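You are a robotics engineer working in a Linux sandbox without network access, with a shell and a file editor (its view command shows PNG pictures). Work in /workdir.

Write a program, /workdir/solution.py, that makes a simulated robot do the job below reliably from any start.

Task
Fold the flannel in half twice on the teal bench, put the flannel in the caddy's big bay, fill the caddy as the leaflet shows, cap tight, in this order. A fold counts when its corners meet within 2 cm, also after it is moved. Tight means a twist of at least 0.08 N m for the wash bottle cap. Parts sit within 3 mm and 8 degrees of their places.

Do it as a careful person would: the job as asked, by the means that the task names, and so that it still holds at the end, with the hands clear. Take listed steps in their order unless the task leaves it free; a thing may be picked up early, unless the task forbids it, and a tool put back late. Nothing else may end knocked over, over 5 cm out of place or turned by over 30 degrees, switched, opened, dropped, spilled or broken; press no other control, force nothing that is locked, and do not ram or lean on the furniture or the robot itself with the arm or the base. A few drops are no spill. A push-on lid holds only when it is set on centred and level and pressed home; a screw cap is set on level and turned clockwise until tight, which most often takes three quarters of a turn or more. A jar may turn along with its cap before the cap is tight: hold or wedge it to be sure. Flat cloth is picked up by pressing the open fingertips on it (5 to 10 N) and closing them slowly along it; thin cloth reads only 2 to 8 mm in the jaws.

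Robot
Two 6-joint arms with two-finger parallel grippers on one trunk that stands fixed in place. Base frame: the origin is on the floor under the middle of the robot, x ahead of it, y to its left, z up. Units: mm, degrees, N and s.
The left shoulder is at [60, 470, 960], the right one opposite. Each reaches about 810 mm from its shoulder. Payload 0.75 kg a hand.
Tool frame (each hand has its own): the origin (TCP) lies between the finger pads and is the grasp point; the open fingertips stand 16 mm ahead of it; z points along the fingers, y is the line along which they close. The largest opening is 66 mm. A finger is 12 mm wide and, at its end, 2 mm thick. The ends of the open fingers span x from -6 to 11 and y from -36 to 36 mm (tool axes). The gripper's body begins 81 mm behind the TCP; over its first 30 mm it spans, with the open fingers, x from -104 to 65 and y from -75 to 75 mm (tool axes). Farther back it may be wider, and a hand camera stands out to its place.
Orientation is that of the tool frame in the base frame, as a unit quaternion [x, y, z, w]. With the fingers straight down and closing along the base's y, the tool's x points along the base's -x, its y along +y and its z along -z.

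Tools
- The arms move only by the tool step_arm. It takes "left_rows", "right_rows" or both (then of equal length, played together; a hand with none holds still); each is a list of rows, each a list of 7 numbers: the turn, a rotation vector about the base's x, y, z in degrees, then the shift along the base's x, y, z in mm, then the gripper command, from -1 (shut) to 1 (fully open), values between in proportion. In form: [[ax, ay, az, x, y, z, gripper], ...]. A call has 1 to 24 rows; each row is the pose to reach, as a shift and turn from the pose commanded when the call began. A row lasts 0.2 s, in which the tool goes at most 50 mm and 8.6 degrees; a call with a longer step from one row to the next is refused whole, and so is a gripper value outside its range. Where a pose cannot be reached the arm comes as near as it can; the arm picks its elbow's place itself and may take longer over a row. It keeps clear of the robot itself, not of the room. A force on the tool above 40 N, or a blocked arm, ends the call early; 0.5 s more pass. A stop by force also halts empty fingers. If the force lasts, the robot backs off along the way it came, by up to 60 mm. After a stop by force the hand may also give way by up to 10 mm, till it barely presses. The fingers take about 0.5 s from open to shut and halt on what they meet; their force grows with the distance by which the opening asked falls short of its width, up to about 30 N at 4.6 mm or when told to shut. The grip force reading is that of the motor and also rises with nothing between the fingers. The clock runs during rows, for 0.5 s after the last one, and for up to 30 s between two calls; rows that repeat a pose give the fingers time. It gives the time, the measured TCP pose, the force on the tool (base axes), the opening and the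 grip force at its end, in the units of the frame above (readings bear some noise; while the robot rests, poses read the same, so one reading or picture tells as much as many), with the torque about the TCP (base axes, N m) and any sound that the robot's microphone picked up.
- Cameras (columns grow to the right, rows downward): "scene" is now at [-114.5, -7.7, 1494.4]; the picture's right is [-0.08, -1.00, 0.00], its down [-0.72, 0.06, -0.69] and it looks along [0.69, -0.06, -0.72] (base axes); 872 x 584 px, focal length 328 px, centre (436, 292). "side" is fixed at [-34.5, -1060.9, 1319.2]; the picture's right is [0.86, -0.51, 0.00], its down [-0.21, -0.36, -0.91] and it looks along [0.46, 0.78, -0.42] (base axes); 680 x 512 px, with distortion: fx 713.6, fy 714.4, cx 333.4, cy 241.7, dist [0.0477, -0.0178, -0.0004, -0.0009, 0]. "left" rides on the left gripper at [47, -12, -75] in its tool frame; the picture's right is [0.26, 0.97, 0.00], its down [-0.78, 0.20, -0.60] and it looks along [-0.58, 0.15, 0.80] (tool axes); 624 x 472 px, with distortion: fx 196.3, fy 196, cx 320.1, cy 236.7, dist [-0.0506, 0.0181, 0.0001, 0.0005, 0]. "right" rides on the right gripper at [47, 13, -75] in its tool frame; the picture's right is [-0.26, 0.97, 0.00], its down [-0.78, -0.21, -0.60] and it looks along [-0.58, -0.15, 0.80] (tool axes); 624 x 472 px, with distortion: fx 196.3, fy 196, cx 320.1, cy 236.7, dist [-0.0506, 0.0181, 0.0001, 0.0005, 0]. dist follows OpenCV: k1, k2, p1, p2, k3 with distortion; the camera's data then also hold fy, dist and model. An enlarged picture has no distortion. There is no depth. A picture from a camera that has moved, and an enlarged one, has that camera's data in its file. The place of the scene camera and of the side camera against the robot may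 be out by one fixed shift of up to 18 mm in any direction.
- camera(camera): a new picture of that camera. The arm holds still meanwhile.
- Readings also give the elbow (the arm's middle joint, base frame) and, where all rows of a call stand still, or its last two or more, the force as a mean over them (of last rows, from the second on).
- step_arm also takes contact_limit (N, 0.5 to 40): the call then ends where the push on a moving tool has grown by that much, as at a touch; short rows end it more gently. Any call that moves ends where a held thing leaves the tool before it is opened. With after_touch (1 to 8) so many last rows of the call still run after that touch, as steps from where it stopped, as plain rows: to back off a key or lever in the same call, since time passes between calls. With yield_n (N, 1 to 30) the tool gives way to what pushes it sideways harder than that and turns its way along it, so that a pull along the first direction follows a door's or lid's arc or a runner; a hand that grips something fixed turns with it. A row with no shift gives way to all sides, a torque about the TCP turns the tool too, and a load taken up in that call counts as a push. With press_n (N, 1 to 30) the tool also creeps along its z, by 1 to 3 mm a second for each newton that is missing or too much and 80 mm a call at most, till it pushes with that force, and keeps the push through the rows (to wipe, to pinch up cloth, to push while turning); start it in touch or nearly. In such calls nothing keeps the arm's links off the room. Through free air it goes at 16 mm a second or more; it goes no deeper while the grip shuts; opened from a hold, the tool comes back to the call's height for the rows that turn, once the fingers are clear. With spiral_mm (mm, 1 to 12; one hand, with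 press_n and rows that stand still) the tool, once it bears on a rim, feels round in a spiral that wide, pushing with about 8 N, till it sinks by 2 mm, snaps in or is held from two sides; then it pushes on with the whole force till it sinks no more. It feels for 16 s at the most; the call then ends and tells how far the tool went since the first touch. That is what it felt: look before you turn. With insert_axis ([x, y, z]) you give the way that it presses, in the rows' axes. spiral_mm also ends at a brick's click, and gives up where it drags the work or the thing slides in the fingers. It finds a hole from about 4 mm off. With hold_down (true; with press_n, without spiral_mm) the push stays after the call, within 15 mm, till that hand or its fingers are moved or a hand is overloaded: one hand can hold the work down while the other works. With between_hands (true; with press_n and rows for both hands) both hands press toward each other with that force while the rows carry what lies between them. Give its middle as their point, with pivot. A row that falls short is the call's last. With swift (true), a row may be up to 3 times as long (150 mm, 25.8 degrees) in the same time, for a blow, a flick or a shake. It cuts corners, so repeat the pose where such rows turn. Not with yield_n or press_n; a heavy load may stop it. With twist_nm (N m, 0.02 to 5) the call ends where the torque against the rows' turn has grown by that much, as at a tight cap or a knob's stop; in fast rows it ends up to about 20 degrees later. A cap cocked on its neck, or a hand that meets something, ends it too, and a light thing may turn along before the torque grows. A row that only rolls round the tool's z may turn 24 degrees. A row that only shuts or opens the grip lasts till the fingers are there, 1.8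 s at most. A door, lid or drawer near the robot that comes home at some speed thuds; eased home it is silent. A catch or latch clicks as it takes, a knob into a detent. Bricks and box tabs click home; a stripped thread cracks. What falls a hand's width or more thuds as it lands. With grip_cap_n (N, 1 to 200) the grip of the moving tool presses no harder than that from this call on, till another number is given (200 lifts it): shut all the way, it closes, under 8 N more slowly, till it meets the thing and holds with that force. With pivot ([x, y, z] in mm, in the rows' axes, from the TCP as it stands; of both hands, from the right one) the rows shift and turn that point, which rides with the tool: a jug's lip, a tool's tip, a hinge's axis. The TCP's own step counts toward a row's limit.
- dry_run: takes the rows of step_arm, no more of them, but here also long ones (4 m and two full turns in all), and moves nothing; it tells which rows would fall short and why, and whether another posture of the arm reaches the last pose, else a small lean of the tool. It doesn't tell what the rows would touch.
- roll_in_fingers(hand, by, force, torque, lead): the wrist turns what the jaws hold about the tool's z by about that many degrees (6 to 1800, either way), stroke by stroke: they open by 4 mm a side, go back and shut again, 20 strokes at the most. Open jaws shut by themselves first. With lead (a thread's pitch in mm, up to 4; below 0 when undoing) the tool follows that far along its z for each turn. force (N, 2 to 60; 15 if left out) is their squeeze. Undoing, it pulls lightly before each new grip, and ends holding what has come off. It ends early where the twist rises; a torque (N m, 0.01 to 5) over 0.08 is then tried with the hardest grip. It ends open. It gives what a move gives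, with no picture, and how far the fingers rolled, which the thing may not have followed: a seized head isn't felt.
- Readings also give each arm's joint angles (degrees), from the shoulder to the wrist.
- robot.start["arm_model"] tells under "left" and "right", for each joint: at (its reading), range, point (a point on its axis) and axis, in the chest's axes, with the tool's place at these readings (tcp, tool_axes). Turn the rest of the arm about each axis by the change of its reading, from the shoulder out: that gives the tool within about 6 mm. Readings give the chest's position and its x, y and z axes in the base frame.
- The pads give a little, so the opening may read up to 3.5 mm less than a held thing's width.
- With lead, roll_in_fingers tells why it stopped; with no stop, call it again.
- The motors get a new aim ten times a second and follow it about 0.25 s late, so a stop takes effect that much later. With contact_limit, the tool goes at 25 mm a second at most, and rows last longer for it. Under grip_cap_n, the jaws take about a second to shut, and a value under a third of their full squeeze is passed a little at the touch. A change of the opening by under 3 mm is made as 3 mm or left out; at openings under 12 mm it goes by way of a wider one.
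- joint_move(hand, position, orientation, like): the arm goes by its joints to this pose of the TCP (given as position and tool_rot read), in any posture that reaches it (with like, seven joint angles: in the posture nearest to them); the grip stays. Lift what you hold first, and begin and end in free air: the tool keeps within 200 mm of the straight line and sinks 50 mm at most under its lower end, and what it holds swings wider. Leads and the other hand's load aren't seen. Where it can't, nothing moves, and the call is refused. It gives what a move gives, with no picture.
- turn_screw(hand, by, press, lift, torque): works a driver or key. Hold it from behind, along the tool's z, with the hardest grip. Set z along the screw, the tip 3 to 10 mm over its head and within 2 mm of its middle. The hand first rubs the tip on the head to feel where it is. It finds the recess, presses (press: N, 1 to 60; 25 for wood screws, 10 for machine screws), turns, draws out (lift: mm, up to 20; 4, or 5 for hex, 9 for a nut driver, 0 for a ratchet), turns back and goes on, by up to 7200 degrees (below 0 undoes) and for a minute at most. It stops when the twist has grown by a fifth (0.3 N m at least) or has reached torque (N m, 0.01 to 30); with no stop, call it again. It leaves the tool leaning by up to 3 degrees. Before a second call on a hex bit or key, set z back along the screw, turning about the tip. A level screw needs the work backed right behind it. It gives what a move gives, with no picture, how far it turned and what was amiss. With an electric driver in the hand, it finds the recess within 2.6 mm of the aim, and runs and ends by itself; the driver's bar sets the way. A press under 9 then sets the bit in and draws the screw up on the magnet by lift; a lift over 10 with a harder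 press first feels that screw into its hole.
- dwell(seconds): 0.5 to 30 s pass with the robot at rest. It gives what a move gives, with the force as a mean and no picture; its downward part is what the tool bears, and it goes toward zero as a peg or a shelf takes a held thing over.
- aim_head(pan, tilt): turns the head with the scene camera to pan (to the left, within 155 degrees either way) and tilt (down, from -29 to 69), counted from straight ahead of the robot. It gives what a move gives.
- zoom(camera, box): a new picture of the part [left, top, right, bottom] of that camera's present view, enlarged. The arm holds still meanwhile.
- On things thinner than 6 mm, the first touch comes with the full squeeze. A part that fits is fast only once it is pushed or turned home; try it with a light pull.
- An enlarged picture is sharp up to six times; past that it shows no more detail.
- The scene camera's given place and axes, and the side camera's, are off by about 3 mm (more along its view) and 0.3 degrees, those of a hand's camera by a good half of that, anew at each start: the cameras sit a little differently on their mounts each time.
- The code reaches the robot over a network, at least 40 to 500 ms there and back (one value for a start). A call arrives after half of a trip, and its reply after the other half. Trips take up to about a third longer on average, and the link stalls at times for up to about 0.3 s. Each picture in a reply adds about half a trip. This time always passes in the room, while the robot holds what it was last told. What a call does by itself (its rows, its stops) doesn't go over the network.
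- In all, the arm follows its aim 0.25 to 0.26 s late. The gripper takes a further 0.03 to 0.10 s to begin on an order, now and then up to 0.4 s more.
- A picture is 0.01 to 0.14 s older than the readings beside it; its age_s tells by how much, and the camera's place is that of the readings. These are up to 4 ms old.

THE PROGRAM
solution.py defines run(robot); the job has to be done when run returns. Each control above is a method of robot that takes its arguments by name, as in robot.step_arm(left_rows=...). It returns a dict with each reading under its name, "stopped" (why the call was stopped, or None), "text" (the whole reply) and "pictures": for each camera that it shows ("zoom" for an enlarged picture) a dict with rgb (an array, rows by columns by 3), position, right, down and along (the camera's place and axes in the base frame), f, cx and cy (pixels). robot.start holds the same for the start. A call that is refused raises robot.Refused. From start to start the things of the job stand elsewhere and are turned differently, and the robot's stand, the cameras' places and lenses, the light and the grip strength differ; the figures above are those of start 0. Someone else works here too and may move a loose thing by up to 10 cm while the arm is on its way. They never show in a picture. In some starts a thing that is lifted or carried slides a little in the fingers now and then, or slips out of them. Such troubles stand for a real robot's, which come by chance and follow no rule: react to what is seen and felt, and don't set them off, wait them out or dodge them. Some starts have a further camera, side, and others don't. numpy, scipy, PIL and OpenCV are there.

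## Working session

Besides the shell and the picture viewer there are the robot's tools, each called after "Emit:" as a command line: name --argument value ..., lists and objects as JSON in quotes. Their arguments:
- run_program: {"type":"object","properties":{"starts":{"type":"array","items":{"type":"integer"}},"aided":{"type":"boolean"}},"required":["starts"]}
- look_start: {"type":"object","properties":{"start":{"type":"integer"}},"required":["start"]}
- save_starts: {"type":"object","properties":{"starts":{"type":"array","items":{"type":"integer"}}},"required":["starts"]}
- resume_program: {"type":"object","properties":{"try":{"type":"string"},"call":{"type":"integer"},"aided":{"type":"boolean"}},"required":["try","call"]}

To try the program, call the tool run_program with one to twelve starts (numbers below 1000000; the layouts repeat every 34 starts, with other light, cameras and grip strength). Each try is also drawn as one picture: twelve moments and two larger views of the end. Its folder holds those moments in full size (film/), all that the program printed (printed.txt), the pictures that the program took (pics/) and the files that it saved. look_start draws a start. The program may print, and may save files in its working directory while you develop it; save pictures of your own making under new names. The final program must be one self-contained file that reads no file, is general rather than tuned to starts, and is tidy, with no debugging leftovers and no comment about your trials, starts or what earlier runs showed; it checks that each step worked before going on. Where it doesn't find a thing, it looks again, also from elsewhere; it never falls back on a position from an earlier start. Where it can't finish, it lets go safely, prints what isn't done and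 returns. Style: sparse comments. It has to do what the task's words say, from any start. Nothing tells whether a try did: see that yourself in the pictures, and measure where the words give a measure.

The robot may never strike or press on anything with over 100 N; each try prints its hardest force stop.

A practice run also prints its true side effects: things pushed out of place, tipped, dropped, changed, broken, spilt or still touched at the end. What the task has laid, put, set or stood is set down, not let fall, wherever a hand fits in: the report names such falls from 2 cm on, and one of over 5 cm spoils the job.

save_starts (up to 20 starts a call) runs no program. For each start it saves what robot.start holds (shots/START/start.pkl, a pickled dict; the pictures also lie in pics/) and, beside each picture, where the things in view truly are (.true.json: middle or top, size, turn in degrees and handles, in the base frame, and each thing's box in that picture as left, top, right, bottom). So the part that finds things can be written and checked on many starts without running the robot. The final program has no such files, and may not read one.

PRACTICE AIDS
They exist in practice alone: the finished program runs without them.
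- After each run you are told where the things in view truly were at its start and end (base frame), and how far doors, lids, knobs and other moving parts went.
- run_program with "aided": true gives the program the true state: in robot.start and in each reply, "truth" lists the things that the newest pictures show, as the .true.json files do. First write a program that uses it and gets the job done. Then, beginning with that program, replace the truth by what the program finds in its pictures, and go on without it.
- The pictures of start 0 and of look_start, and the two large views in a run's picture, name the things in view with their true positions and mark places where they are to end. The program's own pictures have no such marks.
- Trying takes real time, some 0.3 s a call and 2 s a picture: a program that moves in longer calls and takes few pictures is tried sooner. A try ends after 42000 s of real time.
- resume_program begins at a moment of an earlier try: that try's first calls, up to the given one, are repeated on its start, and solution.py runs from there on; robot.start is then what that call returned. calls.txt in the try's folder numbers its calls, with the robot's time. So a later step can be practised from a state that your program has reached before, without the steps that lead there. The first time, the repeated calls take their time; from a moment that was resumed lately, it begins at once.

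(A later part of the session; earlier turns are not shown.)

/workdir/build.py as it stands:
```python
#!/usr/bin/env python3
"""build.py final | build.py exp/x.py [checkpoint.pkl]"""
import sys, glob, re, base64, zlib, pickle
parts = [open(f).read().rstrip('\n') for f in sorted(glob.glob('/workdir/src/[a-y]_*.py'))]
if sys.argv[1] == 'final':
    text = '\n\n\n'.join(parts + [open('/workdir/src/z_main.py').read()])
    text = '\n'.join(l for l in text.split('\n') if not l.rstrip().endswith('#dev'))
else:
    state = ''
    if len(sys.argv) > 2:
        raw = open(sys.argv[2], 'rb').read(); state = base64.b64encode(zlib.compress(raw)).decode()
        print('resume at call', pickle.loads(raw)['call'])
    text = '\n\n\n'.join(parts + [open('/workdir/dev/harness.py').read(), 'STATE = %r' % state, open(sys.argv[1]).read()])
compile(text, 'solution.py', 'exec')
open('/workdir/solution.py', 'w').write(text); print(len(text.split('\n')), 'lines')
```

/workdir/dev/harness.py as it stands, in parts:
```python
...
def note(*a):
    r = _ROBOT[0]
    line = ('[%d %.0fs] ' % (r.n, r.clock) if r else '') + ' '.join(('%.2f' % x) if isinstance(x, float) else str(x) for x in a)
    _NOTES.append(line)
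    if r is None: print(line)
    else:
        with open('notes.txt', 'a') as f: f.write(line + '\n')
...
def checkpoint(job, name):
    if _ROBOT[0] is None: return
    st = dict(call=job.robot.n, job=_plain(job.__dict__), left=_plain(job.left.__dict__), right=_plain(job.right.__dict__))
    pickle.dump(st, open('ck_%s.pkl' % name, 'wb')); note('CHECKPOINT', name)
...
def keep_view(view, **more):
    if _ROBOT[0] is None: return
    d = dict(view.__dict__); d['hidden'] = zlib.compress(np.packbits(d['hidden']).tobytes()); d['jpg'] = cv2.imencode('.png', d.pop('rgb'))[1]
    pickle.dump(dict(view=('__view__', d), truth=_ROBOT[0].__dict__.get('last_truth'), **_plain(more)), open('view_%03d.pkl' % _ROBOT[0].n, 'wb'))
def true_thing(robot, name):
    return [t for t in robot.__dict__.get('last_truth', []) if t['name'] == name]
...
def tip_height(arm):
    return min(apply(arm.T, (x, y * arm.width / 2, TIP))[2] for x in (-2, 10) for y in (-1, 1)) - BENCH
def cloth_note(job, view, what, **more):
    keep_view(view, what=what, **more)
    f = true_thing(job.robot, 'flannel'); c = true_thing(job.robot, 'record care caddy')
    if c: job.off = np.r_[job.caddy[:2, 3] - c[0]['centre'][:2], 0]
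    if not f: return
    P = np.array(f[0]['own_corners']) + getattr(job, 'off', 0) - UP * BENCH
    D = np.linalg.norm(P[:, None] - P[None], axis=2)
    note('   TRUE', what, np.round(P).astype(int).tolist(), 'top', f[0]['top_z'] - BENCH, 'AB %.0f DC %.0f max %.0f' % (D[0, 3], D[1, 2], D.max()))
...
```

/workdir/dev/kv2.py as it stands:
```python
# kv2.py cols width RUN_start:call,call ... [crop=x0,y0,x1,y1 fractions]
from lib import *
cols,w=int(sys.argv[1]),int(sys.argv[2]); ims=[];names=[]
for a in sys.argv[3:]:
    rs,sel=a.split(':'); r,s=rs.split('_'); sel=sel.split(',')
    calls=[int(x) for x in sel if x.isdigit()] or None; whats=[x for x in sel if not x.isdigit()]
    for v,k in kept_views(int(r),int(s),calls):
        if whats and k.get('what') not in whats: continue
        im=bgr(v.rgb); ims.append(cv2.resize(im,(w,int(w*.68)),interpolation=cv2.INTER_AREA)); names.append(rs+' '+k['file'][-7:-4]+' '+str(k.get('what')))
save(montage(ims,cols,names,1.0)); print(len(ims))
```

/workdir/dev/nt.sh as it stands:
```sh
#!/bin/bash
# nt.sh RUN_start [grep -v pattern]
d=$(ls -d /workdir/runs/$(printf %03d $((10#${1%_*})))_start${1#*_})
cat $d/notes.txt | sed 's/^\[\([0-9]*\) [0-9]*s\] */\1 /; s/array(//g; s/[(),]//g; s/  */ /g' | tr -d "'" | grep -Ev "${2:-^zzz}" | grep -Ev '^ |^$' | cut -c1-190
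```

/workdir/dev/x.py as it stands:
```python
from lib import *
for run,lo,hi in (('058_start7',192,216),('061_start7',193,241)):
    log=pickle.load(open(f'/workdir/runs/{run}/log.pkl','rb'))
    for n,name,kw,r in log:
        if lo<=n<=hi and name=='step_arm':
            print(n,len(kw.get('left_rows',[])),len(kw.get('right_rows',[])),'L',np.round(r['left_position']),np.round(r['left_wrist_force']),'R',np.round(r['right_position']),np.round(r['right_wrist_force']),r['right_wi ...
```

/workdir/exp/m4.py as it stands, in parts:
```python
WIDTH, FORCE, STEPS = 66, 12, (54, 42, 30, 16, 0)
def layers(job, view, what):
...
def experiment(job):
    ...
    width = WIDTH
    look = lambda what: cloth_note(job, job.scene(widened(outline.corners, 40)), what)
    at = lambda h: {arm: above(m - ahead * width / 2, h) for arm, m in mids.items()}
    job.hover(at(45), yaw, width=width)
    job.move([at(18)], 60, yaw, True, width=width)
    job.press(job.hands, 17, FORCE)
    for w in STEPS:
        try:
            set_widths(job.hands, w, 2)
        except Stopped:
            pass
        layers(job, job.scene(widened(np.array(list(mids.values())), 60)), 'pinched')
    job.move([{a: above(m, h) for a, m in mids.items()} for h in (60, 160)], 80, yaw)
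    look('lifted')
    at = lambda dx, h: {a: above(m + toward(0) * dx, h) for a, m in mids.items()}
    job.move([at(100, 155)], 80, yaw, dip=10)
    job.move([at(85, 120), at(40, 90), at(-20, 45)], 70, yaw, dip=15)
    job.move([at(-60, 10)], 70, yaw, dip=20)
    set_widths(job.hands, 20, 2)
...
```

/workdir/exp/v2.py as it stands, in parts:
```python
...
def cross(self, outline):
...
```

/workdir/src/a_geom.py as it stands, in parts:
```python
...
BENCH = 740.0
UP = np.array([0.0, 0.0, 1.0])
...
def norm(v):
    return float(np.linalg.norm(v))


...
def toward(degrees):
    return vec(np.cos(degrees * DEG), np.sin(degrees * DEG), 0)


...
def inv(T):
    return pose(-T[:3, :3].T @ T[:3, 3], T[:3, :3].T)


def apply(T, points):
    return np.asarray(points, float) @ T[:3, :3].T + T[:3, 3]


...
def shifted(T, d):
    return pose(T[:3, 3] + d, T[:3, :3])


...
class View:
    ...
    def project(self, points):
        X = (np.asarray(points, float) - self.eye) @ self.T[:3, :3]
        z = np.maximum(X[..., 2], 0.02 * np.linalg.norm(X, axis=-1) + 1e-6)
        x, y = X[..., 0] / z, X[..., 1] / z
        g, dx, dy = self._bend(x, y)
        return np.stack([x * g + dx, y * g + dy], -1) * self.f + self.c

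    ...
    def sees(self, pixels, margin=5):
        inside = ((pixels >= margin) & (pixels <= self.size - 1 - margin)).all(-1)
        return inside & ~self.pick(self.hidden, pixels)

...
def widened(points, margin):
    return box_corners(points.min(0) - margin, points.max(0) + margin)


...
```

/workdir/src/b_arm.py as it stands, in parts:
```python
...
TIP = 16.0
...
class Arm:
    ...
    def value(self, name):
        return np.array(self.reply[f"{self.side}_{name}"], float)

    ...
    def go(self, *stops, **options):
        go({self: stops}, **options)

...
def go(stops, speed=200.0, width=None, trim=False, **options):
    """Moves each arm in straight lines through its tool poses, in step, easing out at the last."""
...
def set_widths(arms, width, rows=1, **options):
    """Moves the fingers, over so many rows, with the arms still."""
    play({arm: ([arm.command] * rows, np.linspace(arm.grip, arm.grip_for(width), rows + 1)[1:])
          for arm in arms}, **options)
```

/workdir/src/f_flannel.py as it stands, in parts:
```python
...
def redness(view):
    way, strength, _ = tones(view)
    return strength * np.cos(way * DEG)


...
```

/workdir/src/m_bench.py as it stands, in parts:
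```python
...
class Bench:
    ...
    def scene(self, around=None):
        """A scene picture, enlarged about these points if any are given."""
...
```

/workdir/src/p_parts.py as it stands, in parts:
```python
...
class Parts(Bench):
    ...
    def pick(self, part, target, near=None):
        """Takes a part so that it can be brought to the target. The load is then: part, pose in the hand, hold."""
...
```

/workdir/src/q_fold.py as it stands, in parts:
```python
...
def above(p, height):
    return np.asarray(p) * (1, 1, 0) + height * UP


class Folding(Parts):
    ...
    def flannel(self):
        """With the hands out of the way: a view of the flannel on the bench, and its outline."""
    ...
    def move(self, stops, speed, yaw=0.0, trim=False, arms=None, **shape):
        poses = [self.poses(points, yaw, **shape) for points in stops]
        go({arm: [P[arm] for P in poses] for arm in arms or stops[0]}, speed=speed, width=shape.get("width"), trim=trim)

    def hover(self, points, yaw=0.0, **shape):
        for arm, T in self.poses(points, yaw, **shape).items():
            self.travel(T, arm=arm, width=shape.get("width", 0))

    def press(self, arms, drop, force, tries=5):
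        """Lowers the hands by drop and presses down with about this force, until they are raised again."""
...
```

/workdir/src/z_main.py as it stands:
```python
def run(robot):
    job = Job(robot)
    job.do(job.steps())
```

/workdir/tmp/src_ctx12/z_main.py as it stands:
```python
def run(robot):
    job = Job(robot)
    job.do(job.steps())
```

Emit:
resume_program --try "107_start62" --call 79 --aided true

```text
start 62: the program ran to its end; ended at 237 s after 28 calls; force stops 0; side effects: none; picture: runs/109_start62/film.png
truly, at the start (base frame, mm): flannel middle [492.0, 115.0, 741.0], its own corners [[315.0, 249.0, 741.0], [357.0, -50.0, 741.0], [658.0, -15.0, 741.0], [617.0, 285.0, 743.0]], 100% lying open; teal bench top [620.0, -20.0, 740.0], turned -90.0 degrees; caddy's big bay top [551.0, -170.0, 748.0], turned -90.0 degrees; velvet record brush middle [347.0, -338.0, 758.0], turned -91.0 degrees; record wash bottle middle [290.0, -314.0, 780.0], turned -92.0 degrees; record weight middle [469.0, -522.0, 758.0], turned 115.0 degrees; spindle adapter middle [569.0, -467.0, 749.0], turned 72.0 degrees; spindle adapter middle [639.0, -420.0, 749.0], turned 13.0 degrees; stylus brush middle [495.0, -317.0, 760.0], turned 131.0 degrees; wash bottle cap middle [448.0, -422.0, 749.0], turned 84.0 degrees; brush stand middle [595.0, -335.0, 749.0], turned 180.0 degrees; record care caddy middle [485.0, -170.0, 761.0], turned -90.0 degrees
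truly, at the end (base frame, mm): flannel middle [434.0, 58.0, 748.0], its own corners [[527.0, 19.0, 741.0], [517.0, 23.0, 747.0], [492.0, -14.0, 741.0], [516.0, -11.0, 746.0]], 30% lying open; teal bench top [620.0, -20.0, 740.0], turned -90.0 degrees; caddy's big bay top [551.0, -170.0, 748.0], turned -90.0 degrees; velvet record brush middle [347.0, -338.0, 758.0], turned -91.0 degrees; record wash bottle middle [290.0, -314.0, 780.0], turned -92.0 degrees; record weight middle [469.0, -522.0, 758.0], turned 115.0 degrees; spindle adapter middle [569.0, -467.0, 749.0], turned 72.0 degrees; spindle adapter middle [639.0, -420.0, 749.0], turned 13.0 degrees; stylus brush middle [495.0, -317.0, 760.0], turned 131.0 degrees; wash bottle cap middle [448.0, -422.0, 749.0], turned 84.0 degrees; brush stand middle [595.0, -335.0, 749.0], turned 180.0 degrees; record care caddy middle [485.0, -170.0, 761.0], turned -90.0 degrees
```

```bash
cd /workdir/dev; ./nt.sh 109_62 | cut -c1-200; python3 kv2.py 4 400 109_62:pinched,lifted,half,laid,flannel
```

```text
80 outline [[288.0 120.0] [294.0 -29.0] [595.0 -20.0] [580.0 126.0]] [306.17 158.67] 2.32
80 TRUE flannel [[601 -23 1] [298 -28 1] [296 -29 3] [597 -18 4]] top 16.00 AB 7 DC 3 max 305
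84 press [left 0.5 push 12.0 f 5.5 [-2.4 2.6] right 0.1 push 12.0 f 5.9 [-5.1 -7.4]]
85 press [left 0.3 push 18.5 f 10.6 [-3.5 3. ] right -0.2 push 18.1 f 11.8 [-4.9 -6.6]]
87 LAYERS pinched bottom 288 top 285 A-B [ 5. -5. -3.] D-C [ 2. 2. -2.] top 18.00 w 53.60 53.20 10.10 10.40
89 LAYERS pinched bottom 276 top 274 A-B [ 4. -4. -3.] D-C [ 2. 2. -2.] top 21.00 w 42.40 41.60 11.50 10.50
91 LAYERS pinched bottom 266 top 262 A-B [ 5. -4. -3.] D-C [ 1. 3. -2.] top 24.00 w 30.00 29.60 11.20 9.70
93 LAYERS pinched bottom 264 top 251 A-B [14. -2. -3.] D-C [ 1. 2. -2.] top 27.00 w 14.00 16.00 11.80 10.30
95 LAYERS pinched bottom 264 top 250 A-B [15. -2. -3.] D-C [ 0. 2. -2.] top 29.00 w 2.80 10.00 10.70 11.30
97 TRUE lifted [[475 16 1] [430 4 25] [429 -16 40] [460 -16 31]] top 186.00 AB 46 DC 25 max 68
107 outline [[357.0 113.0] [366.0 -33.0] [519.0 -10.0] [504.0 148.0]] [170.73 160.86] 7.73
107 TRUE flannel [[530 18 1] [520 22 7] [495 -15 1] [519 -12 6]] top 30.00 AB 32 DC 45 max 48
107 CHECKPOINT fold2
107 END wall 188.00 cpu 1.63
8
```

View /workdir/tmp/a.png

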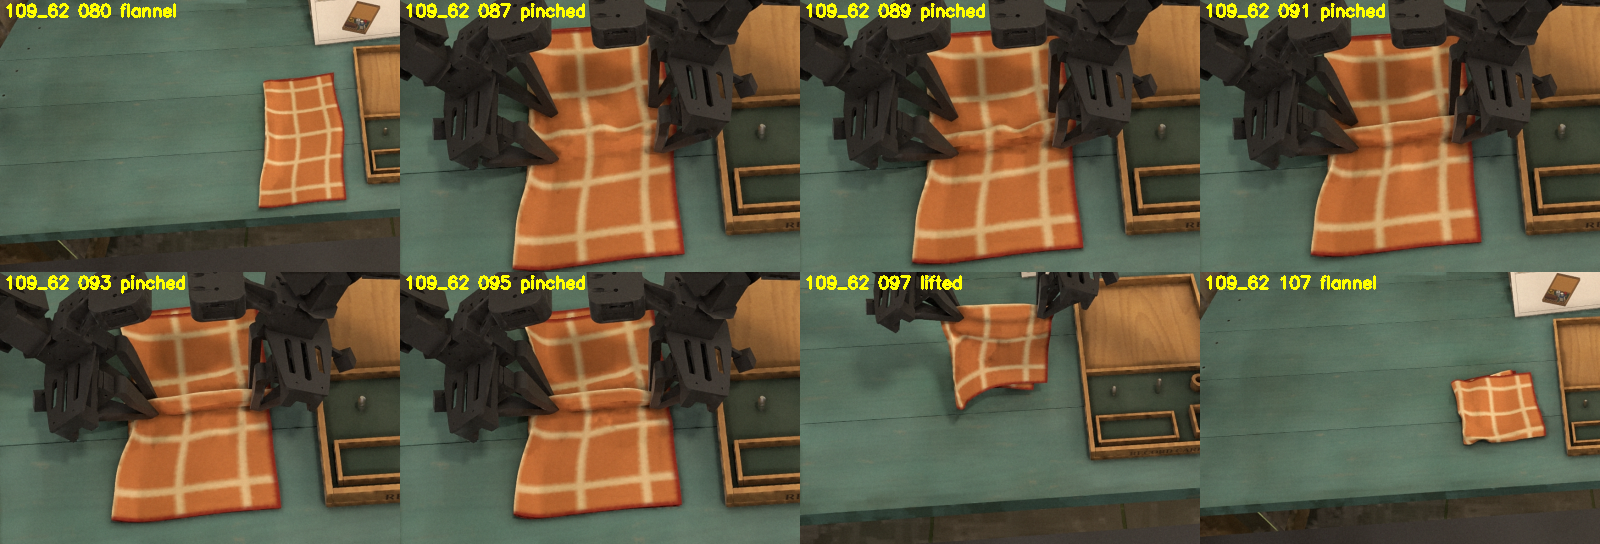

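```bash
cd /workdir; python3 - <<'EOF'
s=open('exp/m4.py').read()
s=s.replace("66, 12, (54, 42, 30, 16, 0)","66, 12, (50, 34, 'up', 20, 0)")
s=s.replace("""        try:
            set_widths(job.hands, w, 2)
""","""        try:
            if w == 'up':
                for a in job.hands: a.push = 0.0
                go({a: [shifted(a.aim, 7 * UP)] for a in job.hands}, speed=30)
                note('tips', [tip_height(a) for a in job.hands])
            else:
                set_widths(job.hands, w, 3)
""")
open('exp/m4.py','w').write(s)
EOF
./build.py exp/m4.py runs/107_start62/ck_turned.pkl
```

```text
resume at call 79
2365 lines
```

Emit:
resume_program --try "107_start62" --call 79 --aided true

```text
start 62: the program ran to its end; ended at 236 s after 28 calls; force stops 0; side effects: none; picture: runs/110_start62/film.png
truly, at the start (base frame, mm): flannel middle [492.0, 115.0, 741.0], its own corners [[315.0, 249.0, 741.0], [357.0, -50.0, 741.0], [658.0, -15.0, 741.0], [617.0, 285.0, 743.0]], 100% lying open; teal bench top [620.0, -20.0, 740.0], turned -90.0 degrees; caddy's big bay top [551.0, -170.0, 748.0], turned -90.0 degrees; velvet record brush middle [347.0, -338.0, 758.0], turned -91.0 degrees; record wash bottle middle [290.0, -314.0, 780.0], turned -92.0 degrees; record weight middle [469.0, -522.0, 758.0], turned 115.0 degrees; spindle adapter middle [569.0, -467.0, 749.0], turned 72.0 degrees; spindle adapter middle [639.0, -420.0, 749.0], turned 13.0 degrees; stylus brush middle [495.0, -317.0, 760.0], turned 131.0 degrees; wash bottle cap middle [448.0, -422.0, 749.0], turned 84.0 degrees; brush stand middle [595.0, -335.0, 749.0], turned 180.0 degrees; record care caddy middle [485.0, -170.0, 761.0], turned -90.0 degrees
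truly, at the end (base frame, mm): flannel middle [431.0, 51.0, 744.0], its own corners [[527.0, -20.0, 741.0], [493.0, -11.0, 741.0], [489.0, -17.0, 741.0], [522.0, -13.0, 744.0]], 30% lying open; teal bench top [620.0, -20.0, 740.0], turned -90.0 degrees; caddy's big bay top [551.0, -170.0, 748.0], turned -90.0 degrees; velvet record brush middle [347.0, -338.0, 758.0], turned -91.0 degrees; record wash bottle middle [290.0, -314.0, 780.0], turned -92.0 degrees; record weight middle [469.0, -522.0, 758.0], turned 115.0 degrees; spindle adapter middle [569.0, -467.0, 749.0], turned 72.0 degrees; spindle adapter middle [639.0, -420.0, 749.0], turned 13.0 degrees; stylus brush middle [495.0, -317.0, 760.0], turned 131.0 degrees; wash bottle cap middle [448.0, -422.0, 749.0], turned 84.0 degrees; brush stand middle [595.0, -335.0, 749.0], turned 180.0 degrees; record care caddy middle [485.0, -170.0, 761.0], turned -90.0 degrees
```

```bash
cd /workdir/dev; ./nt.sh 110_62 | cut -c1-200; python3 kv2.py 4 400 110_62:pinched,lifted,half,laid,flannel
```

```text
80 outline [[288.0 120.0] [294.0 -29.0] [595.0 -20.0] [580.0 126.0]] [306.17 158.67] 2.32
80 TRUE flannel [[601 -23 1] [298 -28 1] [296 -29 3] [597 -18 4]] top 16.00 AB 7 DC 3 max 305
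84 press [left 0.3 push 12.0 f 6.7 [-4.3 3.2] right -0.0 push 12.0 f 5.8 [-5.8 -7.4]]
85 press [left 0.1 push 17.3 f 9.7 [-5.5 4.6] right -0.1 push 18.2 f 10.4 [-5.2 -6.1]]
87 LAYERS pinched bottom 286 top 285 A-B [ 4. -4. -3.] D-C [ 3. 2. -2.] top 19.00 w 50.80 50.40 10.10 11.10
89 LAYERS pinched bottom 269 top 266 A-B [ 5. -5. -3.] D-C [ 2. 2. -2.] top 23.00 w 33.20 32.40 11.30 11.20
90 tips [np.float6410.695251696854257 np.float649.844543448236664]
91 LAYERS pinched bottom 269 top 267 A-B [ 4. -5. -3.] D-C [ 2. 2. -2.] top 29.00 w 32.80 35.20 -5.40 -4.10
93 LAYERS pinched bottom 270 top 267 A-B [ 5. -5. -3.] D-C [ 2. 2. -2.] top 31.00 w 20.00 20.00 -3.70 -3.70
95 LAYERS pinched bottom 243 top 240 A-B [ 5. -9. -3.] D-C [ 2. 1. -2.] top 32.00 w 3.20 5.60 -0.10 -0.40
97 TRUE lifted [[448 -25 10] [426 -17 44] [423 -21 44] [453 -17 20]] top 181.00 AB 14 DC 5 max 42
107 outline [[363.0 116.0] [365.0 -34.0] [525.0 -18.0] [510.0 128.0]] [165.47 157.17] 4.27
107 TRUE flannel [[530 -21 1] [496 -12 1] [492 -18 1] [525 -14 4]] top 24.00 AB 9 DC 7 max 38
107 CHECKPOINT fold2
107 END wall 158.13 cpu 1.75
8
```

View /workdir/tmp/a.png

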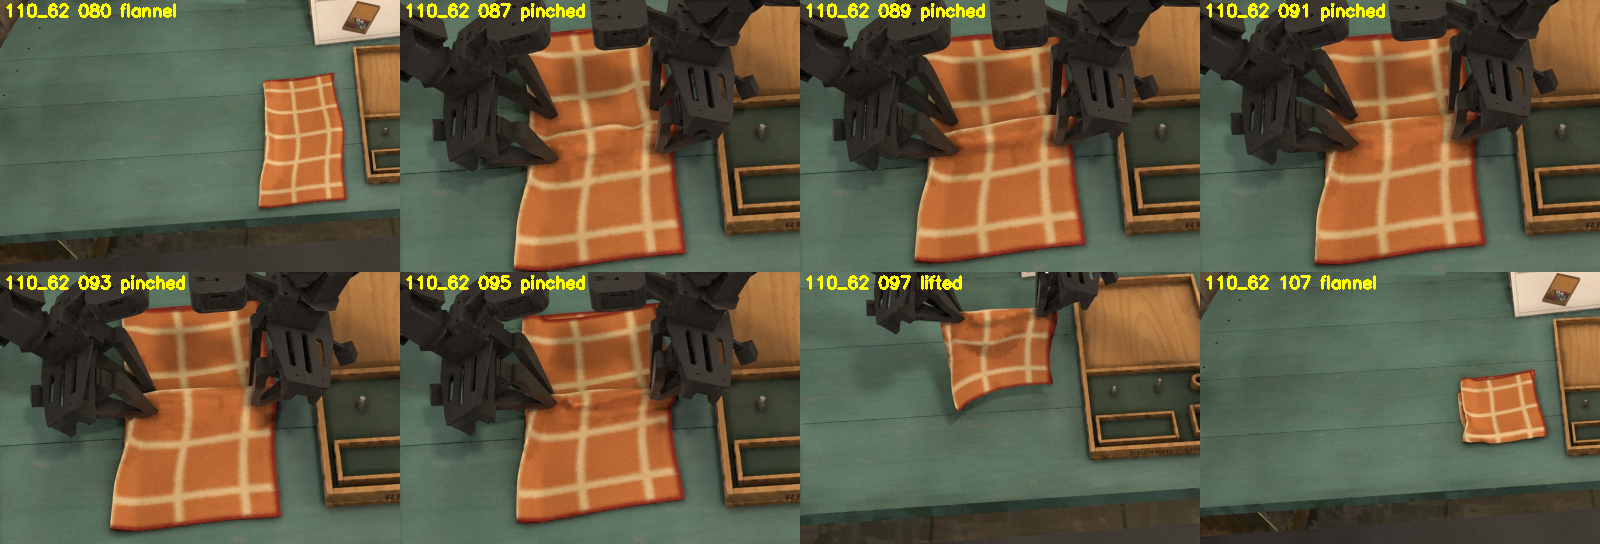

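```bash
cd /workdir
cp -r src tmp/src_ctx14; sed -n 95,242p src/a_geom.py; cat src/e_room.py | sed -n 1,82p
```

```text
    """The nudge that takes B to A."""
    return np.r_[A[:3, 3] - B[:3, 3], rotvec_of(A[:3, :3] @ B[:3, :3].T)]


def mean_pose(poses):
    mean = np.mean(poses, 0)
    return pose(mean[:3, 3], square_up(mean[:3, :3]))


def lever(arm):
    """Carries a nudge about one point over to a point that lies at arm from it."""
    M = np.eye(6)
    M[:3, 3:] = [[0, arm[2], -arm[1]], [-arm[2], 0, arm[0]], [arm[1], -arm[0], 0]]
    return M


def spread(shift, turn):
    return np.diag(np.r_[np.ones(3) * shift, np.ones(3) * turn * DEG] ** 2)


def tilt_of(T):
    return float(np.degrees(np.arccos(np.clip(T[2, 2], -1, 1))))


def hand_pose(p, facing, lean=0.0, lean_to=None):
    """Fingers down with the camera looking toward facing; the tips lean out toward lean_to."""
    R = rot(UP * facing * DEG) @ np.diag([-1.0, 1.0, -1.0])
    way = toward(facing if lean_to is None else lean_to)
    return pose(p, rot(np.cross(way, UP) * lean * DEG) @ R)


def facing_of(T):
    return heading(np.cross(T[:3, 1], UP))


class View:
    """A picture with its camera."""

    def __init__(self, picture):
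        self.rgb = np.asarray(picture["rgb"])
        axes = np.column_stack([picture["right"], picture["down"], picture["along"]])
        self.T = self.told = pose(picture["position"], square_up(axes))
        self.f = vec(picture["f"], picture.get("fy", picture["f"]))
        self.c = vec(picture["cx"], picture["cy"]) - 0.5
        self.dist = np.array(picture.get("dist", [0.0] * 5), float)
        self.size = vec(self.rgb.shape[1], self.rgb.shape[0])
        self.hidden = np.zeros(self.rgb.shape[:2], bool)

    @property
    def eye(self):
        return self.T[:3, 3]

    def _bend(self, x, y):
        k1, k2, p1, p2, k3 = self.dist
        r2 = np.minimum(x * x + y * y, 6.0)
        return (1 + r2 * (k1 + r2 * (k2 + r2 * k3)),
                2 * p1 * x * y + p2 * (r2 + 2 * x * x), p1 * (r2 + 2 * y * y) + 2 * p2 * x * y)

    def project(self, points):
        X = (np.asarray(points, float) - self.eye) @ self.T[:3, :3]
        z = np.maximum(X[..., 2], 0.02 * np.linalg.norm(X, axis=-1) + 1e-6)
        x, y = X[..., 0] / z, X[..., 1] / z
        g, dx, dy = self._bend(x, y)
        return np.stack([x * g + dx, y * g + dy], -1) * self.f + self.c

    def rays(self, pixels):
        d = (np.asarray(pixels, float) - self.c) / self.f
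        x, y = d[..., 0], d[..., 1]
        for _ in range(8 if self.dist.any() else 0):
            g, dx, dy = self._bend(x, y)
            x, y = (d[..., 0] - dx) / g, (d[..., 1] - dy) / g
        return unit(np.stack([x, y, np.ones_like(x)], -1) @ self.T[:3, :3].T)

    def on_plane(self, pixels, z):
        D = self.rays(pixels)
        return self.eye + D * ((z - self.eye[2]) / np.minimum(D[..., 2], -1e-3))[..., None]

    def sees(self, pixels, margin=5):
        inside = ((pixels >= margin) & (pixels <= self.size - 1 - margin)).all(-1)
        return inside & ~self.pick(self.hidden, pixels)

    def scale(self, point):
        """Pixels to a millimetre at this point."""
        return self.f[0] / max((np.asarray(point) - self.eye) @ self.T[:3, 2], 20.0)

    def pick(self, image, pixels):
        at = np.clip(pixels, 0, self.size - 1).round().astype(int)
        return image[at[..., 1], at[..., 0]]

    def box_about(self, points, margin=3):
        """The part of the picture to enlarge so that it shows these points."""
        pixels = self.project(points)
        half = np.clip(max((np.ptp(pixels, axis=0) / 2 + margin) / self.size), 1 / 12, 0.5) * self.size
        middle = np.clip((pixels.min(0) + pixels.max(0)) / 2, half, self.size - half)
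        return [int(v) for v in np.clip(np.r_[middle - half, middle + half].round(), 0, np.r_[self.size, self.size])]

    def hide(self, points, grow=3):
        """Marks what lies behind the convex hull of these points as not to be used."""
        if len(points) <= 12:
            points = np.linspace(points[:, None], points[None], 12).reshape(-1, 3)
        hull = cv2.convexHull(np.clip(self.project(points), -3000, 3000).round().astype(np.int32))
        mask = np.zeros(self.hidden.shape, np.uint8)
        cv2.fillConvexPoly(mask, hull, 1)
        if grow:
            cv2.polylines(mask, [hull], True, 1, 2 * grow)
        self.hidden = self.hidden | (mask > 0)


class Plan:
    """A level grid over the bench: rows run along x, columns along y."""

    def __init__(self, low, high, step):
        self.low, self.step = np.asarray(low, float)[:2], step
        self.shape = tuple(np.ceil((np.asarray(high)[:2] - self.low) / step).astype(int) + 1)
        self.xy = self.world(np.stack(np.indices(self.shape), -1))

    def world(self, cells):
        return self.low + np.asarray(cells, float) * self.step

    def cells(self, points):
        return (np.asarray(points, float)[..., :2] - self.low) / self.step

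    def warp(self, view, z, image=None):
        """The picture laid out on the plane at height z, and where it is valid."""
        pixels = view.project(np.dstack([self.xy, np.full(self.shape, float(z))]))
        image = view.rgb if image is None else image
        flat = cv2.remap(image, pixels.astype(np.float32), None, cv2.INTER_LINEAR,
                         borderMode=cv2.BORDER_REPLICATE)
        return flat.astype(np.float32), view.sees(pixels, 1)

    def fill(self, polygon):
        mask = np.zeros(self.shape, np.uint8)
        cv2.fillPoly(mask, [(self.cells(polygon)[:, ::-1] * 16).round().astype(np.int32)], 1, shift=4)
        return mask > 0


def widened(points, margin):
    return box_corners(points.min(0) - margin, points.max(0) + margin)


def box_corners(low, high):
    return np.array([[x, y, z] for x in (low[0], high[0]) for y in (low[1], high[1])
                     for z in (low[2], high[2])], float)


def ring(radius, z, count=24):
    a = np.arange(count) * 2 * np.pi / count
    return np.stack([radius * np.cos(a), radius * np.sin(a), np.full(count, float(z))], 1)
# ---------------------------------------------------------------- keeping clear

def lattice(low, high, step):
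    axes = [np.linspace(a, b, int((b - a) / step + 1.6)) for a, b in zip(low, high)]
    return np.stack(np.meshgrid(*axes), -1).reshape(-1, 3)


def hand_points(width):
    """Points over the fingers and over the side of the gripper's body that faces them, in the tool frame."""
    finger = np.concatenate([lattice((-2 - 0.35 * d, 0.085 * d, TIP - d), (9 + 0.27 * d, min(3 + 0.44 * d, 28), TIP - d), 8)
                             for d in (0, 5, 10, 16, 23, 31, 40, 50, 60, 72)]) + vec(0, width / 2, 0)
    return np.concatenate([finger, finger * vec(1, -1, 1), lattice((-19, -76, -90), (19, 76, -73), 16),
                           lattice((19, -27, -90), (64, 27, -70), 14), lattice((-116, -22, -125), (-40, 22, -92), 19)])


BODY = np.array([point for point in hand_points(0) if point[2] < -60])


class Solid:
    """A prism on a rounded rectangle, along the z of T."""

    def __init__(self, T, a, b, low, high, rounding=0.0):
        self.back, self.core, self.span, self.rounding = inv(T), vec(a, b) - rounding, (low, high), rounding

    def distance(self, points):
        p = apply(self.back, points)
        out = np.abs(p[..., :2]) - self.core
        side = np.linalg.norm(np.maximum(out, 0), axis=-1) + np.minimum(out.max(-1), 0) - self.rounding
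        over = np.maximum(self.span[0] - p[..., 2], p[..., 2] - self.span[1])
        return np.where((side > 0) & (over > 0), np.hypot(side, over), np.maximum(side, over))


def clearance(poses, points, solids):
    """For each pose of these points, their least distance from the solids."""
    poses = np.asarray(poses)
    moved = np.einsum("nij,pj->npi", poses[:, :3, :3], points) + poses[:, None, :3, 3]
    reach = np.linalg.norm(points, axis=1).max() + 30
    least = np.full(len(poses), 30.0)
    for solid in solids:
        near = solid.distance(poses[:, :3, 3]) < reach
        if near.any():
            least[near] = np.minimum(least[near], solid.distance(moved[near]).min(1))
    return least


def caddy_solids(caddy):
    solids = [Solid(caddy @ pose((low + high) / 2 * vec(1, 1, 0)), *(high - low)[:2] / 2, -20, high[2])
              for low, high in SOLIDS]
    return solids + [Solid(caddy @ pose(at * vec(1, 1, 0)), radius, radius, 0, top, radius)
                     for at, radius, top in ((SHORT_PEG, 3.5, 31), (TALL_PEG, 3.5, 43), (SOCKET, 11.5, 28))]


def part_solids(kind, T):
    solids = []
    for piece in kind.pieces:
        a, b = piece[:, :2].max(0)
        solids.append(Solid(T, a, b, piece[:, 2].min(), piece[:, 2].max(), a if abs(piece[:, :2]).sum(1).max() < 1.5 * a
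                            and abs(a - b) < 1 else 2))
    return solids


PAGE = box_corners((0, -210, 0), (0, 210, 297))


def spot_leaflet(view, caddy):
    """The pose of the page that leans behind the caddy, counted from the middle of its foot; None if it does not show."""
    plan = Plan(caddy[:2, 3] + (170, -300), caddy[:2, 3] + (400, 300), 3.0)
    _, strength, light = (plan.warp(view, BENCH, tone)[0] for tone in tones(view))
    white = ndimage.binary_opening(closed((light > 0) & (strength > 0.12) & (strength < 0.45), 2), iterations=2)
    labels, count = ndimage.label(white)
    sizes = ndimage.sum(white, labels, range(count + 1))
    if sizes.max() < 1000:
        return None
    points = plan.xy[labels == sizes.argmax()]
    foot = np.array([points[points[:, 1] == y].min(0) for y in np.unique(points[:, 1])])
    lines = [(np.sum(np.abs(foot @ toward(yaw)[:2] - near) < 4), yaw, near) for yaw in range(-20, 21)
             for near in [np.percentile(foot @ toward(yaw)[:2], 15) + 1]]
    _, yaw, near = max(lines)
    turn = flat_pose(0, 0, yaw)
    local = points @ turn[:2, :2]
    end = local[local[:, 0] < near + 20, 1].min()
    return turn @ pose((near, end + 210, 0), rot((0, 27 * DEG, 0)))
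```

```bash
cd /workdir; grep -n "def tones" -A14 src/*.py | cut -d- -f2- | head -20; cat > exp/m5.py <<'EOF'
WIDTH, FORCE = 66, 12
def line_near(view, guess, ahead, within):
    """Where the cream line that runs across ahead passes near guess; None if none shows."""
    steps = np.arange(-within - 8, within + 8.1, 0.5)
    pixels = view.project(guess + steps[:, None, None] * ahead + np.arange(-12, 13)[:, None] * np.cross(UP, ahead))
    red = np.ma.masked_array(view.pick(redness(view), pixels), ~view.sees(pixels, 1))
    profile = np.ma.median(np.ma.masked_less(red, 0.1), 1)
    dips = ndimage.gaussian_filter1d((np.ma.median(profile) - profile).filled(0), 4) * (np.abs(steps) <= within)
    near = (dips > dips.max() / 2) & (np.abs(steps - steps[dips.argmax()]) < 8)
    note('   line', dips.max(), near.sum() / 2, steps[near].mean() if near.any() else None, profile.count() / len(steps))
    return guess + ahead * steps[near].mean() if dips.max() > 0.12 else None

def layers(job, view, what):
    keep_view(view, what=what)
    A, D, C, B = np.array(true_thing(job.robot, 'flannel')[0]['own_corners'])
    note('  LAYERS', what, 'bottom %.0f top %.0f' % (norm(A - D), norm(B - C)), 'A-B', A - B, 'D-C', D - C, 'top', true_thing(job.robot, 'flannel')[0]['top_z'] - BENCH, 'w', job.left.width, job.right.width, job.left.value('wrist_force')[2], job.right.value('wrist_force')[2])

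def experiment(job):
    view, outline = job.flannel()
    L, R = job.hands
    yaw, c = outline.yaw, outline.corners
    ahead = toward(yaw)
    local = apply(inv(outline.T), outline.points)
    across = local[np.abs(local[:, 0]) < 22, 1]
    mids = {L: apply(outline.T, (0, across.max() - 26, 3)), R: apply(outline.T, (0, across.min() + 24, 3))}
    mids = {a: line_near(view, m, ahead, 25) for a, m in mids.items()}
    width = WIDTH
    look = lambda what: cloth_note(job, job.scene(widened(outline.corners, 40)), what)
    at = lambda h: {arm: above(m - ahead * width / 2, h) for arm, m in mids.items()}
    job.hover(at(30), yaw, width=width)
    job.move([at(14)], 40, yaw, True, width=width)
    for a in job.hands:
        v = a.look(widened(mids[a][None], 40)); m = line_near(v, mids[a], ahead, 14); keep_view(v, what='line', seen=m)
        mids[a] = m
    job.move([at(10)], 40, yaw, True, width=width)
    job.press(job.hands, 9, FORCE)
    note('tips', [(a.side, apply(a.T, (4, 0, TIP)) - above(mids[a], BENCH)) for a in mids])
    for w in (34, 'up', 0):
        if w == 'up':
            for a in job.hands: a.push = 0.0
            go({a: [shifted(a.aim, 5 * UP)] for a in job.hands}, speed=30)
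            note('tips', [(a.side, apply(a.T, (4, 0, TIP)) - above(mids[a], BENCH), tip_height(a)) for a in mids])
        else:
            set_widths(job.hands, w, 5)
        layers(job, job.scene(widened(np.array(list(mids.values())), 60)), 'pinched')
        for a in job.hands:
            keep_view(a.look(widened(mids[a][None], 40)), what='line')
    job.move([{a: above(m, h) for a, m in mids.items()} for h in (60, 160)], 80, yaw)
    look('lifted')
    at = lambda dx, h: {a: above(m + toward(0) * dx, h) for a, m in mids.items()}
    job.move([at(100, 155)], 80, yaw, dip=10)
    job.move([at(85, 120), at(40, 90), at(-20, 45)], 70, yaw, dip=15)
    job.move([at(-60, 10)], 70, yaw, dip=20)
    set_widths(job.hands, 20, 2)
    job.move([at(-75, 25), at(-60, 70)], 60, yaw, dip=15, width=20)
    job.flannel()
    checkpoint(job, 'fold2')
EOF
./build.py exp/m5.py runs/107_start62/ck_turned.pkl
```

```text
src/d_shapes.py:75:def tones(view):
76-    """Each pixel against the teal bench: the direction and the size of its change in log(R/G) and log(B/G),
77-    and its change in log(G)."""
78-    if not hasattr(view, "tones"):
79-        level = np.log(cv2.GaussianBlur(view.rgb.astype(np.float32), (0, 0), 0.7) + 12)
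80-        t = np.dstack([level[..., 0] - level[..., 1], level[..., 2] - level[..., 1], level[..., 1]])
81-        some, teal = t[::4, ::4].reshape(-1, 3), vec(-0.22, -0.07, 4.9)
82-        bench = some[(np.abs(some - teal) < (0.15, 0.12, 0.5)).all(1)]
83-        t -= (np.median(bench, 0) if len(bench) > len(some) / 12 else teal).astype(np.float32)
84-        view.tones = np.degrees(np.arctan2(t[..., 1], t[..., 0])), np.hypot(t[..., 0], t[..., 1]), t[..., 2]
85-    return view.tones
86-
87-
88-def coloured(view, colour):
89-    like = (~view.hidden).astype(np.float32)
resume at call 79
2381 lines
```

Emit:
resume_program --try "107_start62" --call 79 --aided true

```text
start 62: the program ran to its end; ended at 233 s after 34 calls; force stops 0; side effects: none; picture: runs/111_start62/film.png
truly, at the start (base frame, mm): flannel middle [492.0, 115.0, 741.0], its own corners [[315.0, 249.0, 741.0], [357.0, -50.0, 741.0], [658.0, -15.0, 741.0], [617.0, 285.0, 743.0]], 100% lying open; teal bench top [620.0, -20.0, 740.0], turned -90.0 degrees; caddy's big bay top [551.0, -170.0, 748.0], turned -90.0 degrees; velvet record brush middle [347.0, -338.0, 758.0], turned -91.0 degrees; record wash bottle middle [290.0, -314.0, 780.0], turned -92.0 degrees; record weight middle [469.0, -522.0, 758.0], turned 115.0 degrees; spindle adapter middle [569.0, -467.0, 749.0], turned 72.0 degrees; spindle adapter middle [639.0, -420.0, 749.0], turned 13.0 degrees; stylus brush middle [495.0, -317.0, 760.0], turned 131.0 degrees; wash bottle cap middle [448.0, -422.0, 749.0], turned 84.0 degrees; brush stand middle [595.0, -335.0, 749.0], turned 180.0 degrees; record care caddy middle [485.0, -170.0, 761.0], turned -90.0 degrees
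truly, at the end (base frame, mm): flannel middle [439.0, 58.0, 748.0], its own corners [[493.0, 19.0, 741.0], [520.0, 23.0, 745.0], [500.0, -12.0, 741.0], [519.0, -16.0, 741.0]], 29% lying open; teal bench top [620.0, -20.0, 740.0], turned -90.0 degrees; caddy's big bay top [551.0, -170.0, 748.0], turned -90.0 degrees; velvet record brush middle [347.0, -338.0, 758.0], turned -91.0 degrees; record wash bottle middle [290.0, -314.0, 780.0], turned -92.0 degrees; record weight middle [469.0, -522.0, 758.0], turned 115.0 degrees; spindle adapter middle [569.0, -467.0, 749.0], turned 72.0 degrees; spindle adapter middle [639.0, -420.0, 749.0], turned 13.0 degrees; stylus brush middle [495.0, -317.0, 760.0], turned 131.0 degrees; wash bottle cap middle [448.0, -422.0, 749.0], turned 84.0 degrees; brush stand middle [595.0, -335.0, 749.0], turned 180.0 degrees; record care caddy middle [485.0, -170.0, 761.0], turned -90.0 degrees
```

```bash
cd /workdir/dev; ./nt.sh 111_62 | cut -c1-200; python3 kv2.py 4 400 111_62:line,pinched,lifted,half,laid
```

```text
80 outline [[288.0 120.0] [294.0 -29.0] [595.0 -20.0] [580.0 126.0]] [306.17 158.67] 2.32
80 TRUE flannel [[601 -23 1] [298 -28 1] [296 -29 3] [597 -18 4]] top 16.00 AB 7 DC 3 max 305
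80 line 0.29884422 10.00 -2.75 1.00
80 line 0.29025164 10.50 3.50 1.00
84 line 0.31446743 9.00 0.75 1.00
85 line 0.3026458 10.00 0.75 1.00
87 press [left 0.2 push 12.0 f 7.7 [-4.9 4.7] right 0.0 push 12.0 f 5.1 [-4.5 -5.6]]
88 press [left 0.1 push 16.3 f 10.2 [-6. 5.3] right -0.1 push 18.9 f 7.8 [-1.3 -2.8]]
89 press [right -0.1 push 23.1 f 11.9 [-2.4 -3.2]]
89 tips [left [1.03 1.28 3.89] right [-0.02 -1.04 2.48]]
91 LAYERS pinched bottom 267 top 266 A-B [ 3. -5. -3.] D-C [ 2. 1. -2.] top 27.00 w 34.00 33.60 9.90 13.50
94 tips [left [ 0.72 0.46 11.49] np.float647.619100280650173 right [-1.12 0.04 6.34] np.float643.7579814409793926]
95 LAYERS pinched bottom 270 top 268 A-B [ 4. -5. -3.] D-C [ 2. 2. -2.] top 29.00 w 34.40 34.00 -5.40 -4.30
99 LAYERS pinched bottom 262 top 254 A-B [10. -2. -3.] D-C [ 2. 1. -2.] top 26.00 w 2.40 9.60 0.40 -0.30
103 TRUE lifted [[489 13 1] [433 5 15] [429 -31 42] [458 -29 29]] top 179.00 AB 59 DC 45 max 85
113 outline [[365.0 113.0] [366.0 -34.0] [517.0 -15.0] [513.0 142.0]] [177.83 159.86] 5.02
113 TRUE flannel [[496 18 1] [523 22 5] [503 -13 1] [522 -17 1]] top 28.00 AB 44 DC 41 max 44
113 CHECKPOINT fold2
113 END wall 170.11 cpu 2.09
12
```

View /workdir/tmp/a.png

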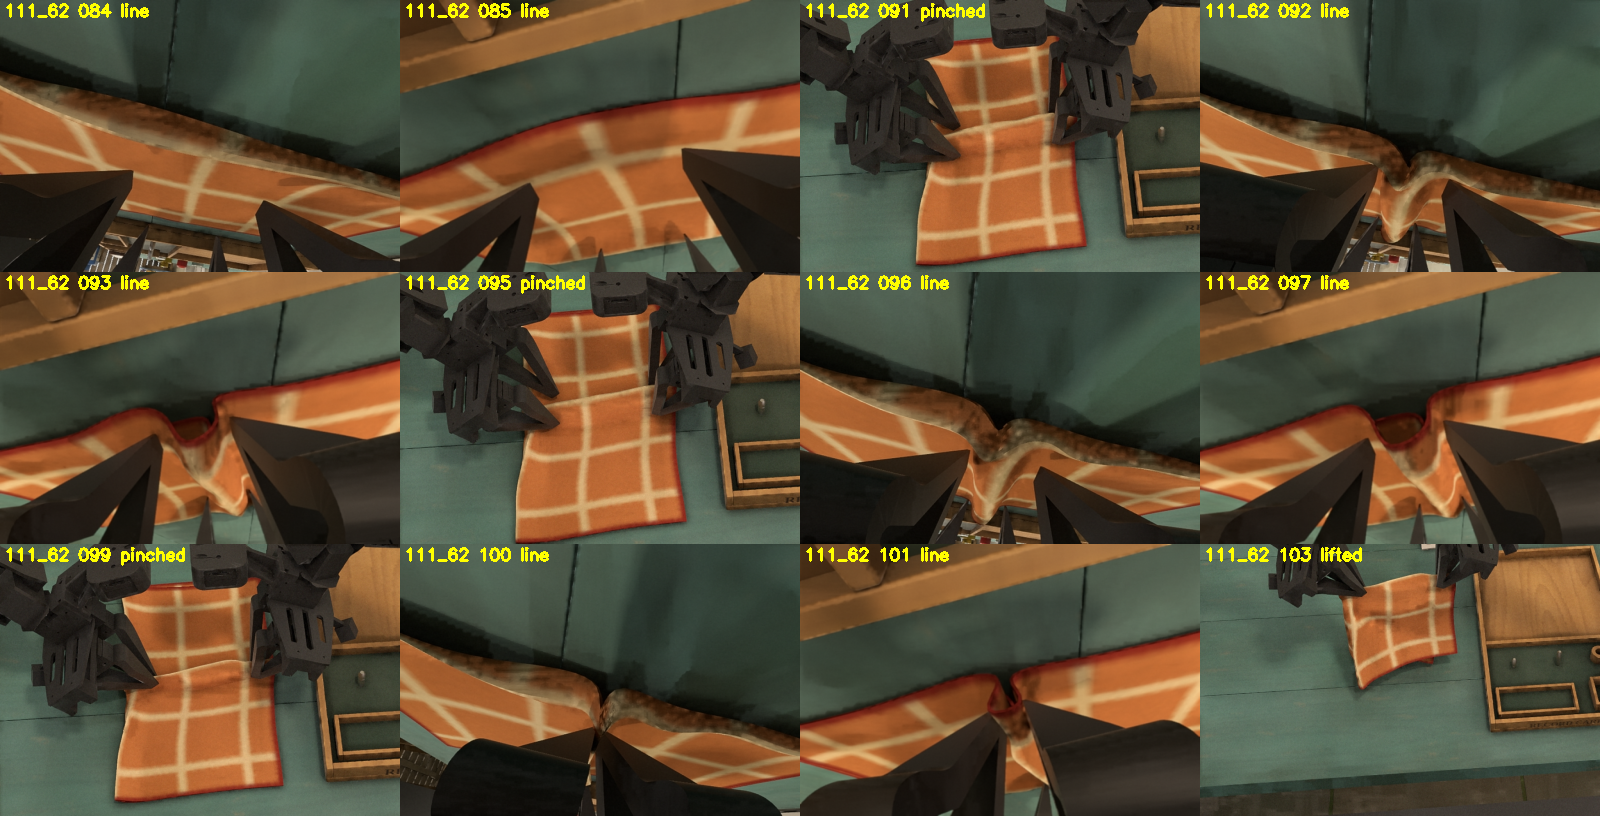

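```bash
cd /workdir; python3 - <<'EOF'
s=open('exp/m5.py').read()
s=s.replace("WIDTH, FORCE = 66, 12","WIDTH, FORCE = 52, 10")
s=s.replace("for w in (34, 'up', 0):","for w in (31, 'up', 0):").replace("shifted(a.aim, 5 * UP)","shifted(a.aim, 8 * UP)")
open('exp/m5.py','w').write(s)
EOF
./build.py exp/m5.py runs/107_start62/ck_turned.pkl
```

```text
resume at call 79
2381 lines
```

Emit:
resume_program --try "107_start62" --call 79 --aided true

```text
start 62: the program ran to its end; ended at 233 s after 34 calls; force stops 0; side effects: none; picture: runs/112_start62/film.png
truly, at the start (base frame, mm): flannel middle [492.0, 115.0, 741.0], its own corners [[315.0, 249.0, 741.0], [357.0, -50.0, 741.0], [658.0, -15.0, 741.0], [617.0, 285.0, 743.0]], 100% lying open; teal bench top [620.0, -20.0, 740.0], turned -90.0 degrees; caddy's big bay top [551.0, -170.0, 748.0], turned -90.0 degrees; velvet record brush middle [347.0, -338.0, 758.0], turned -91.0 degrees; record wash bottle middle [290.0, -314.0, 780.0], turned -92.0 degrees; record weight middle [469.0, -522.0, 758.0], turned 115.0 degrees; spindle adapter middle [569.0, -467.0, 749.0], turned 72.0 degrees; spindle adapter middle [639.0, -420.0, 749.0], turned 13.0 degrees; stylus brush middle [495.0, -317.0, 760.0], turned 131.0 degrees; wash bottle cap middle [448.0, -422.0, 749.0], turned 84.0 degrees; brush stand middle [595.0, -335.0, 749.0], turned 180.0 degrees; record care caddy middle [485.0, -170.0, 761.0], turned -90.0 degrees
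truly, at the end (base frame, mm): flannel middle [442.0, 47.0, 748.0], its own corners [[524.0, -31.0, 741.0], [519.0, -11.0, 741.0], [468.0, -19.0, 741.0], [517.0, -24.0, 744.0]], 28% lying open; teal bench top [620.0, -20.0, 740.0], turned -90.0 degrees; caddy's big bay top [551.0, -170.0, 748.0], turned -90.0 degrees; velvet record brush middle [347.0, -338.0, 758.0], turned -91.0 degrees; record wash bottle middle [290.0, -314.0, 780.0], turned -92.0 degrees; record weight middle [469.0, -522.0, 758.0], turned 115.0 degrees; spindle adapter middle [569.0, -467.0, 749.0], turned 72.0 degrees; spindle adapter middle [639.0, -420.0, 749.0], turned 13.0 degrees; stylus brush middle [495.0, -317.0, 760.0], turned 131.0 degrees; wash bottle cap middle [448.0, -422.0, 749.0], turned 84.0 degrees; brush stand middle [595.0, -335.0, 749.0], turned 180.0 degrees; record care caddy middle [485.0, -170.0, 761.0], turned -90.0 degrees
```

```bash
cd /workdir/dev; ./nt.sh 112_62 | cut -c1-200 | tail -n +7; python3 kv2.py 4 400 112_62:line,pinched,lifted,113
```

```text
87 press [left 0.2 push 10.0 f 7.1 [-4.2 4.4] right 0.2 push 10.0 f 4.9 [-6.2 -6.5]]
88 press [left 0.2 push 12.9 f 9.9 [-5. 4.5] right 0.0 push 15.1 f 6.6 [-2.5 -1.1]]
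89 press [right -0.1 push 18.5 f 9.5 [-0.7 -0.3]]
89 tips [left [1.47 1.2 4.02] right [ 0.48 -1.07 2.54]]
91 LAYERS pinched bottom 280 top 277 A-B [ 5. -4. -3.] D-C [ 2. 1. -2.] top 17.00 w 30.00 30.40 9.80 10.70
94 tips [left [-0.33 -1.02 13.95] np.float6410.137094911568738 right [-1.62 -0.27 10.82] np.float648.19577353048021]
95 LAYERS pinched bottom 284 top 281 A-B [ 5. -5. -3.] D-C [ 2. 2. -2.] top 19.00 w 29.20 29.60 -5.30 -4.10
99 LAYERS pinched bottom 265 top 267 A-B [-2. -9. -3.] D-C [ 0. 0. -2.] top 20.00 w 1.60 2.00 0.40 -0.30
103 TRUE lifted [[439 -34 17] [427 -18 19] [426 -16 21] [450 -19 25]] top 172.00 AB 20 DC 3 max 25
113 outline [[370.0 108.0] [376.0 -28.0] [520.0 -31.0] [519.0 118.0]] [155. 158.] 1.39
113 TRUE flannel [[527 -32 1] [522 -12 1] [471 -20 1] [520 -25 4]] top 28.00 AB 10 DC 52 max 57
113 CHECKPOINT fold2
113 END wall 132.05 cpu 2.00Traceback (most recent call last):
  File "/workdir/dev/kv2.py", line 10, in <module>
    save(montage(ims,cols,names,1.0)); print(len(ims))
         ~~~~~~~^^^^^^^^^^^^^^^^^^^^
  File "/workdir/tools_m.py", line 3, in montage
    h=max(i.shape[0] for i in ims); w=max(i.shape[1] for i in ims)
ValueError: max() iterable argument is empty
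```

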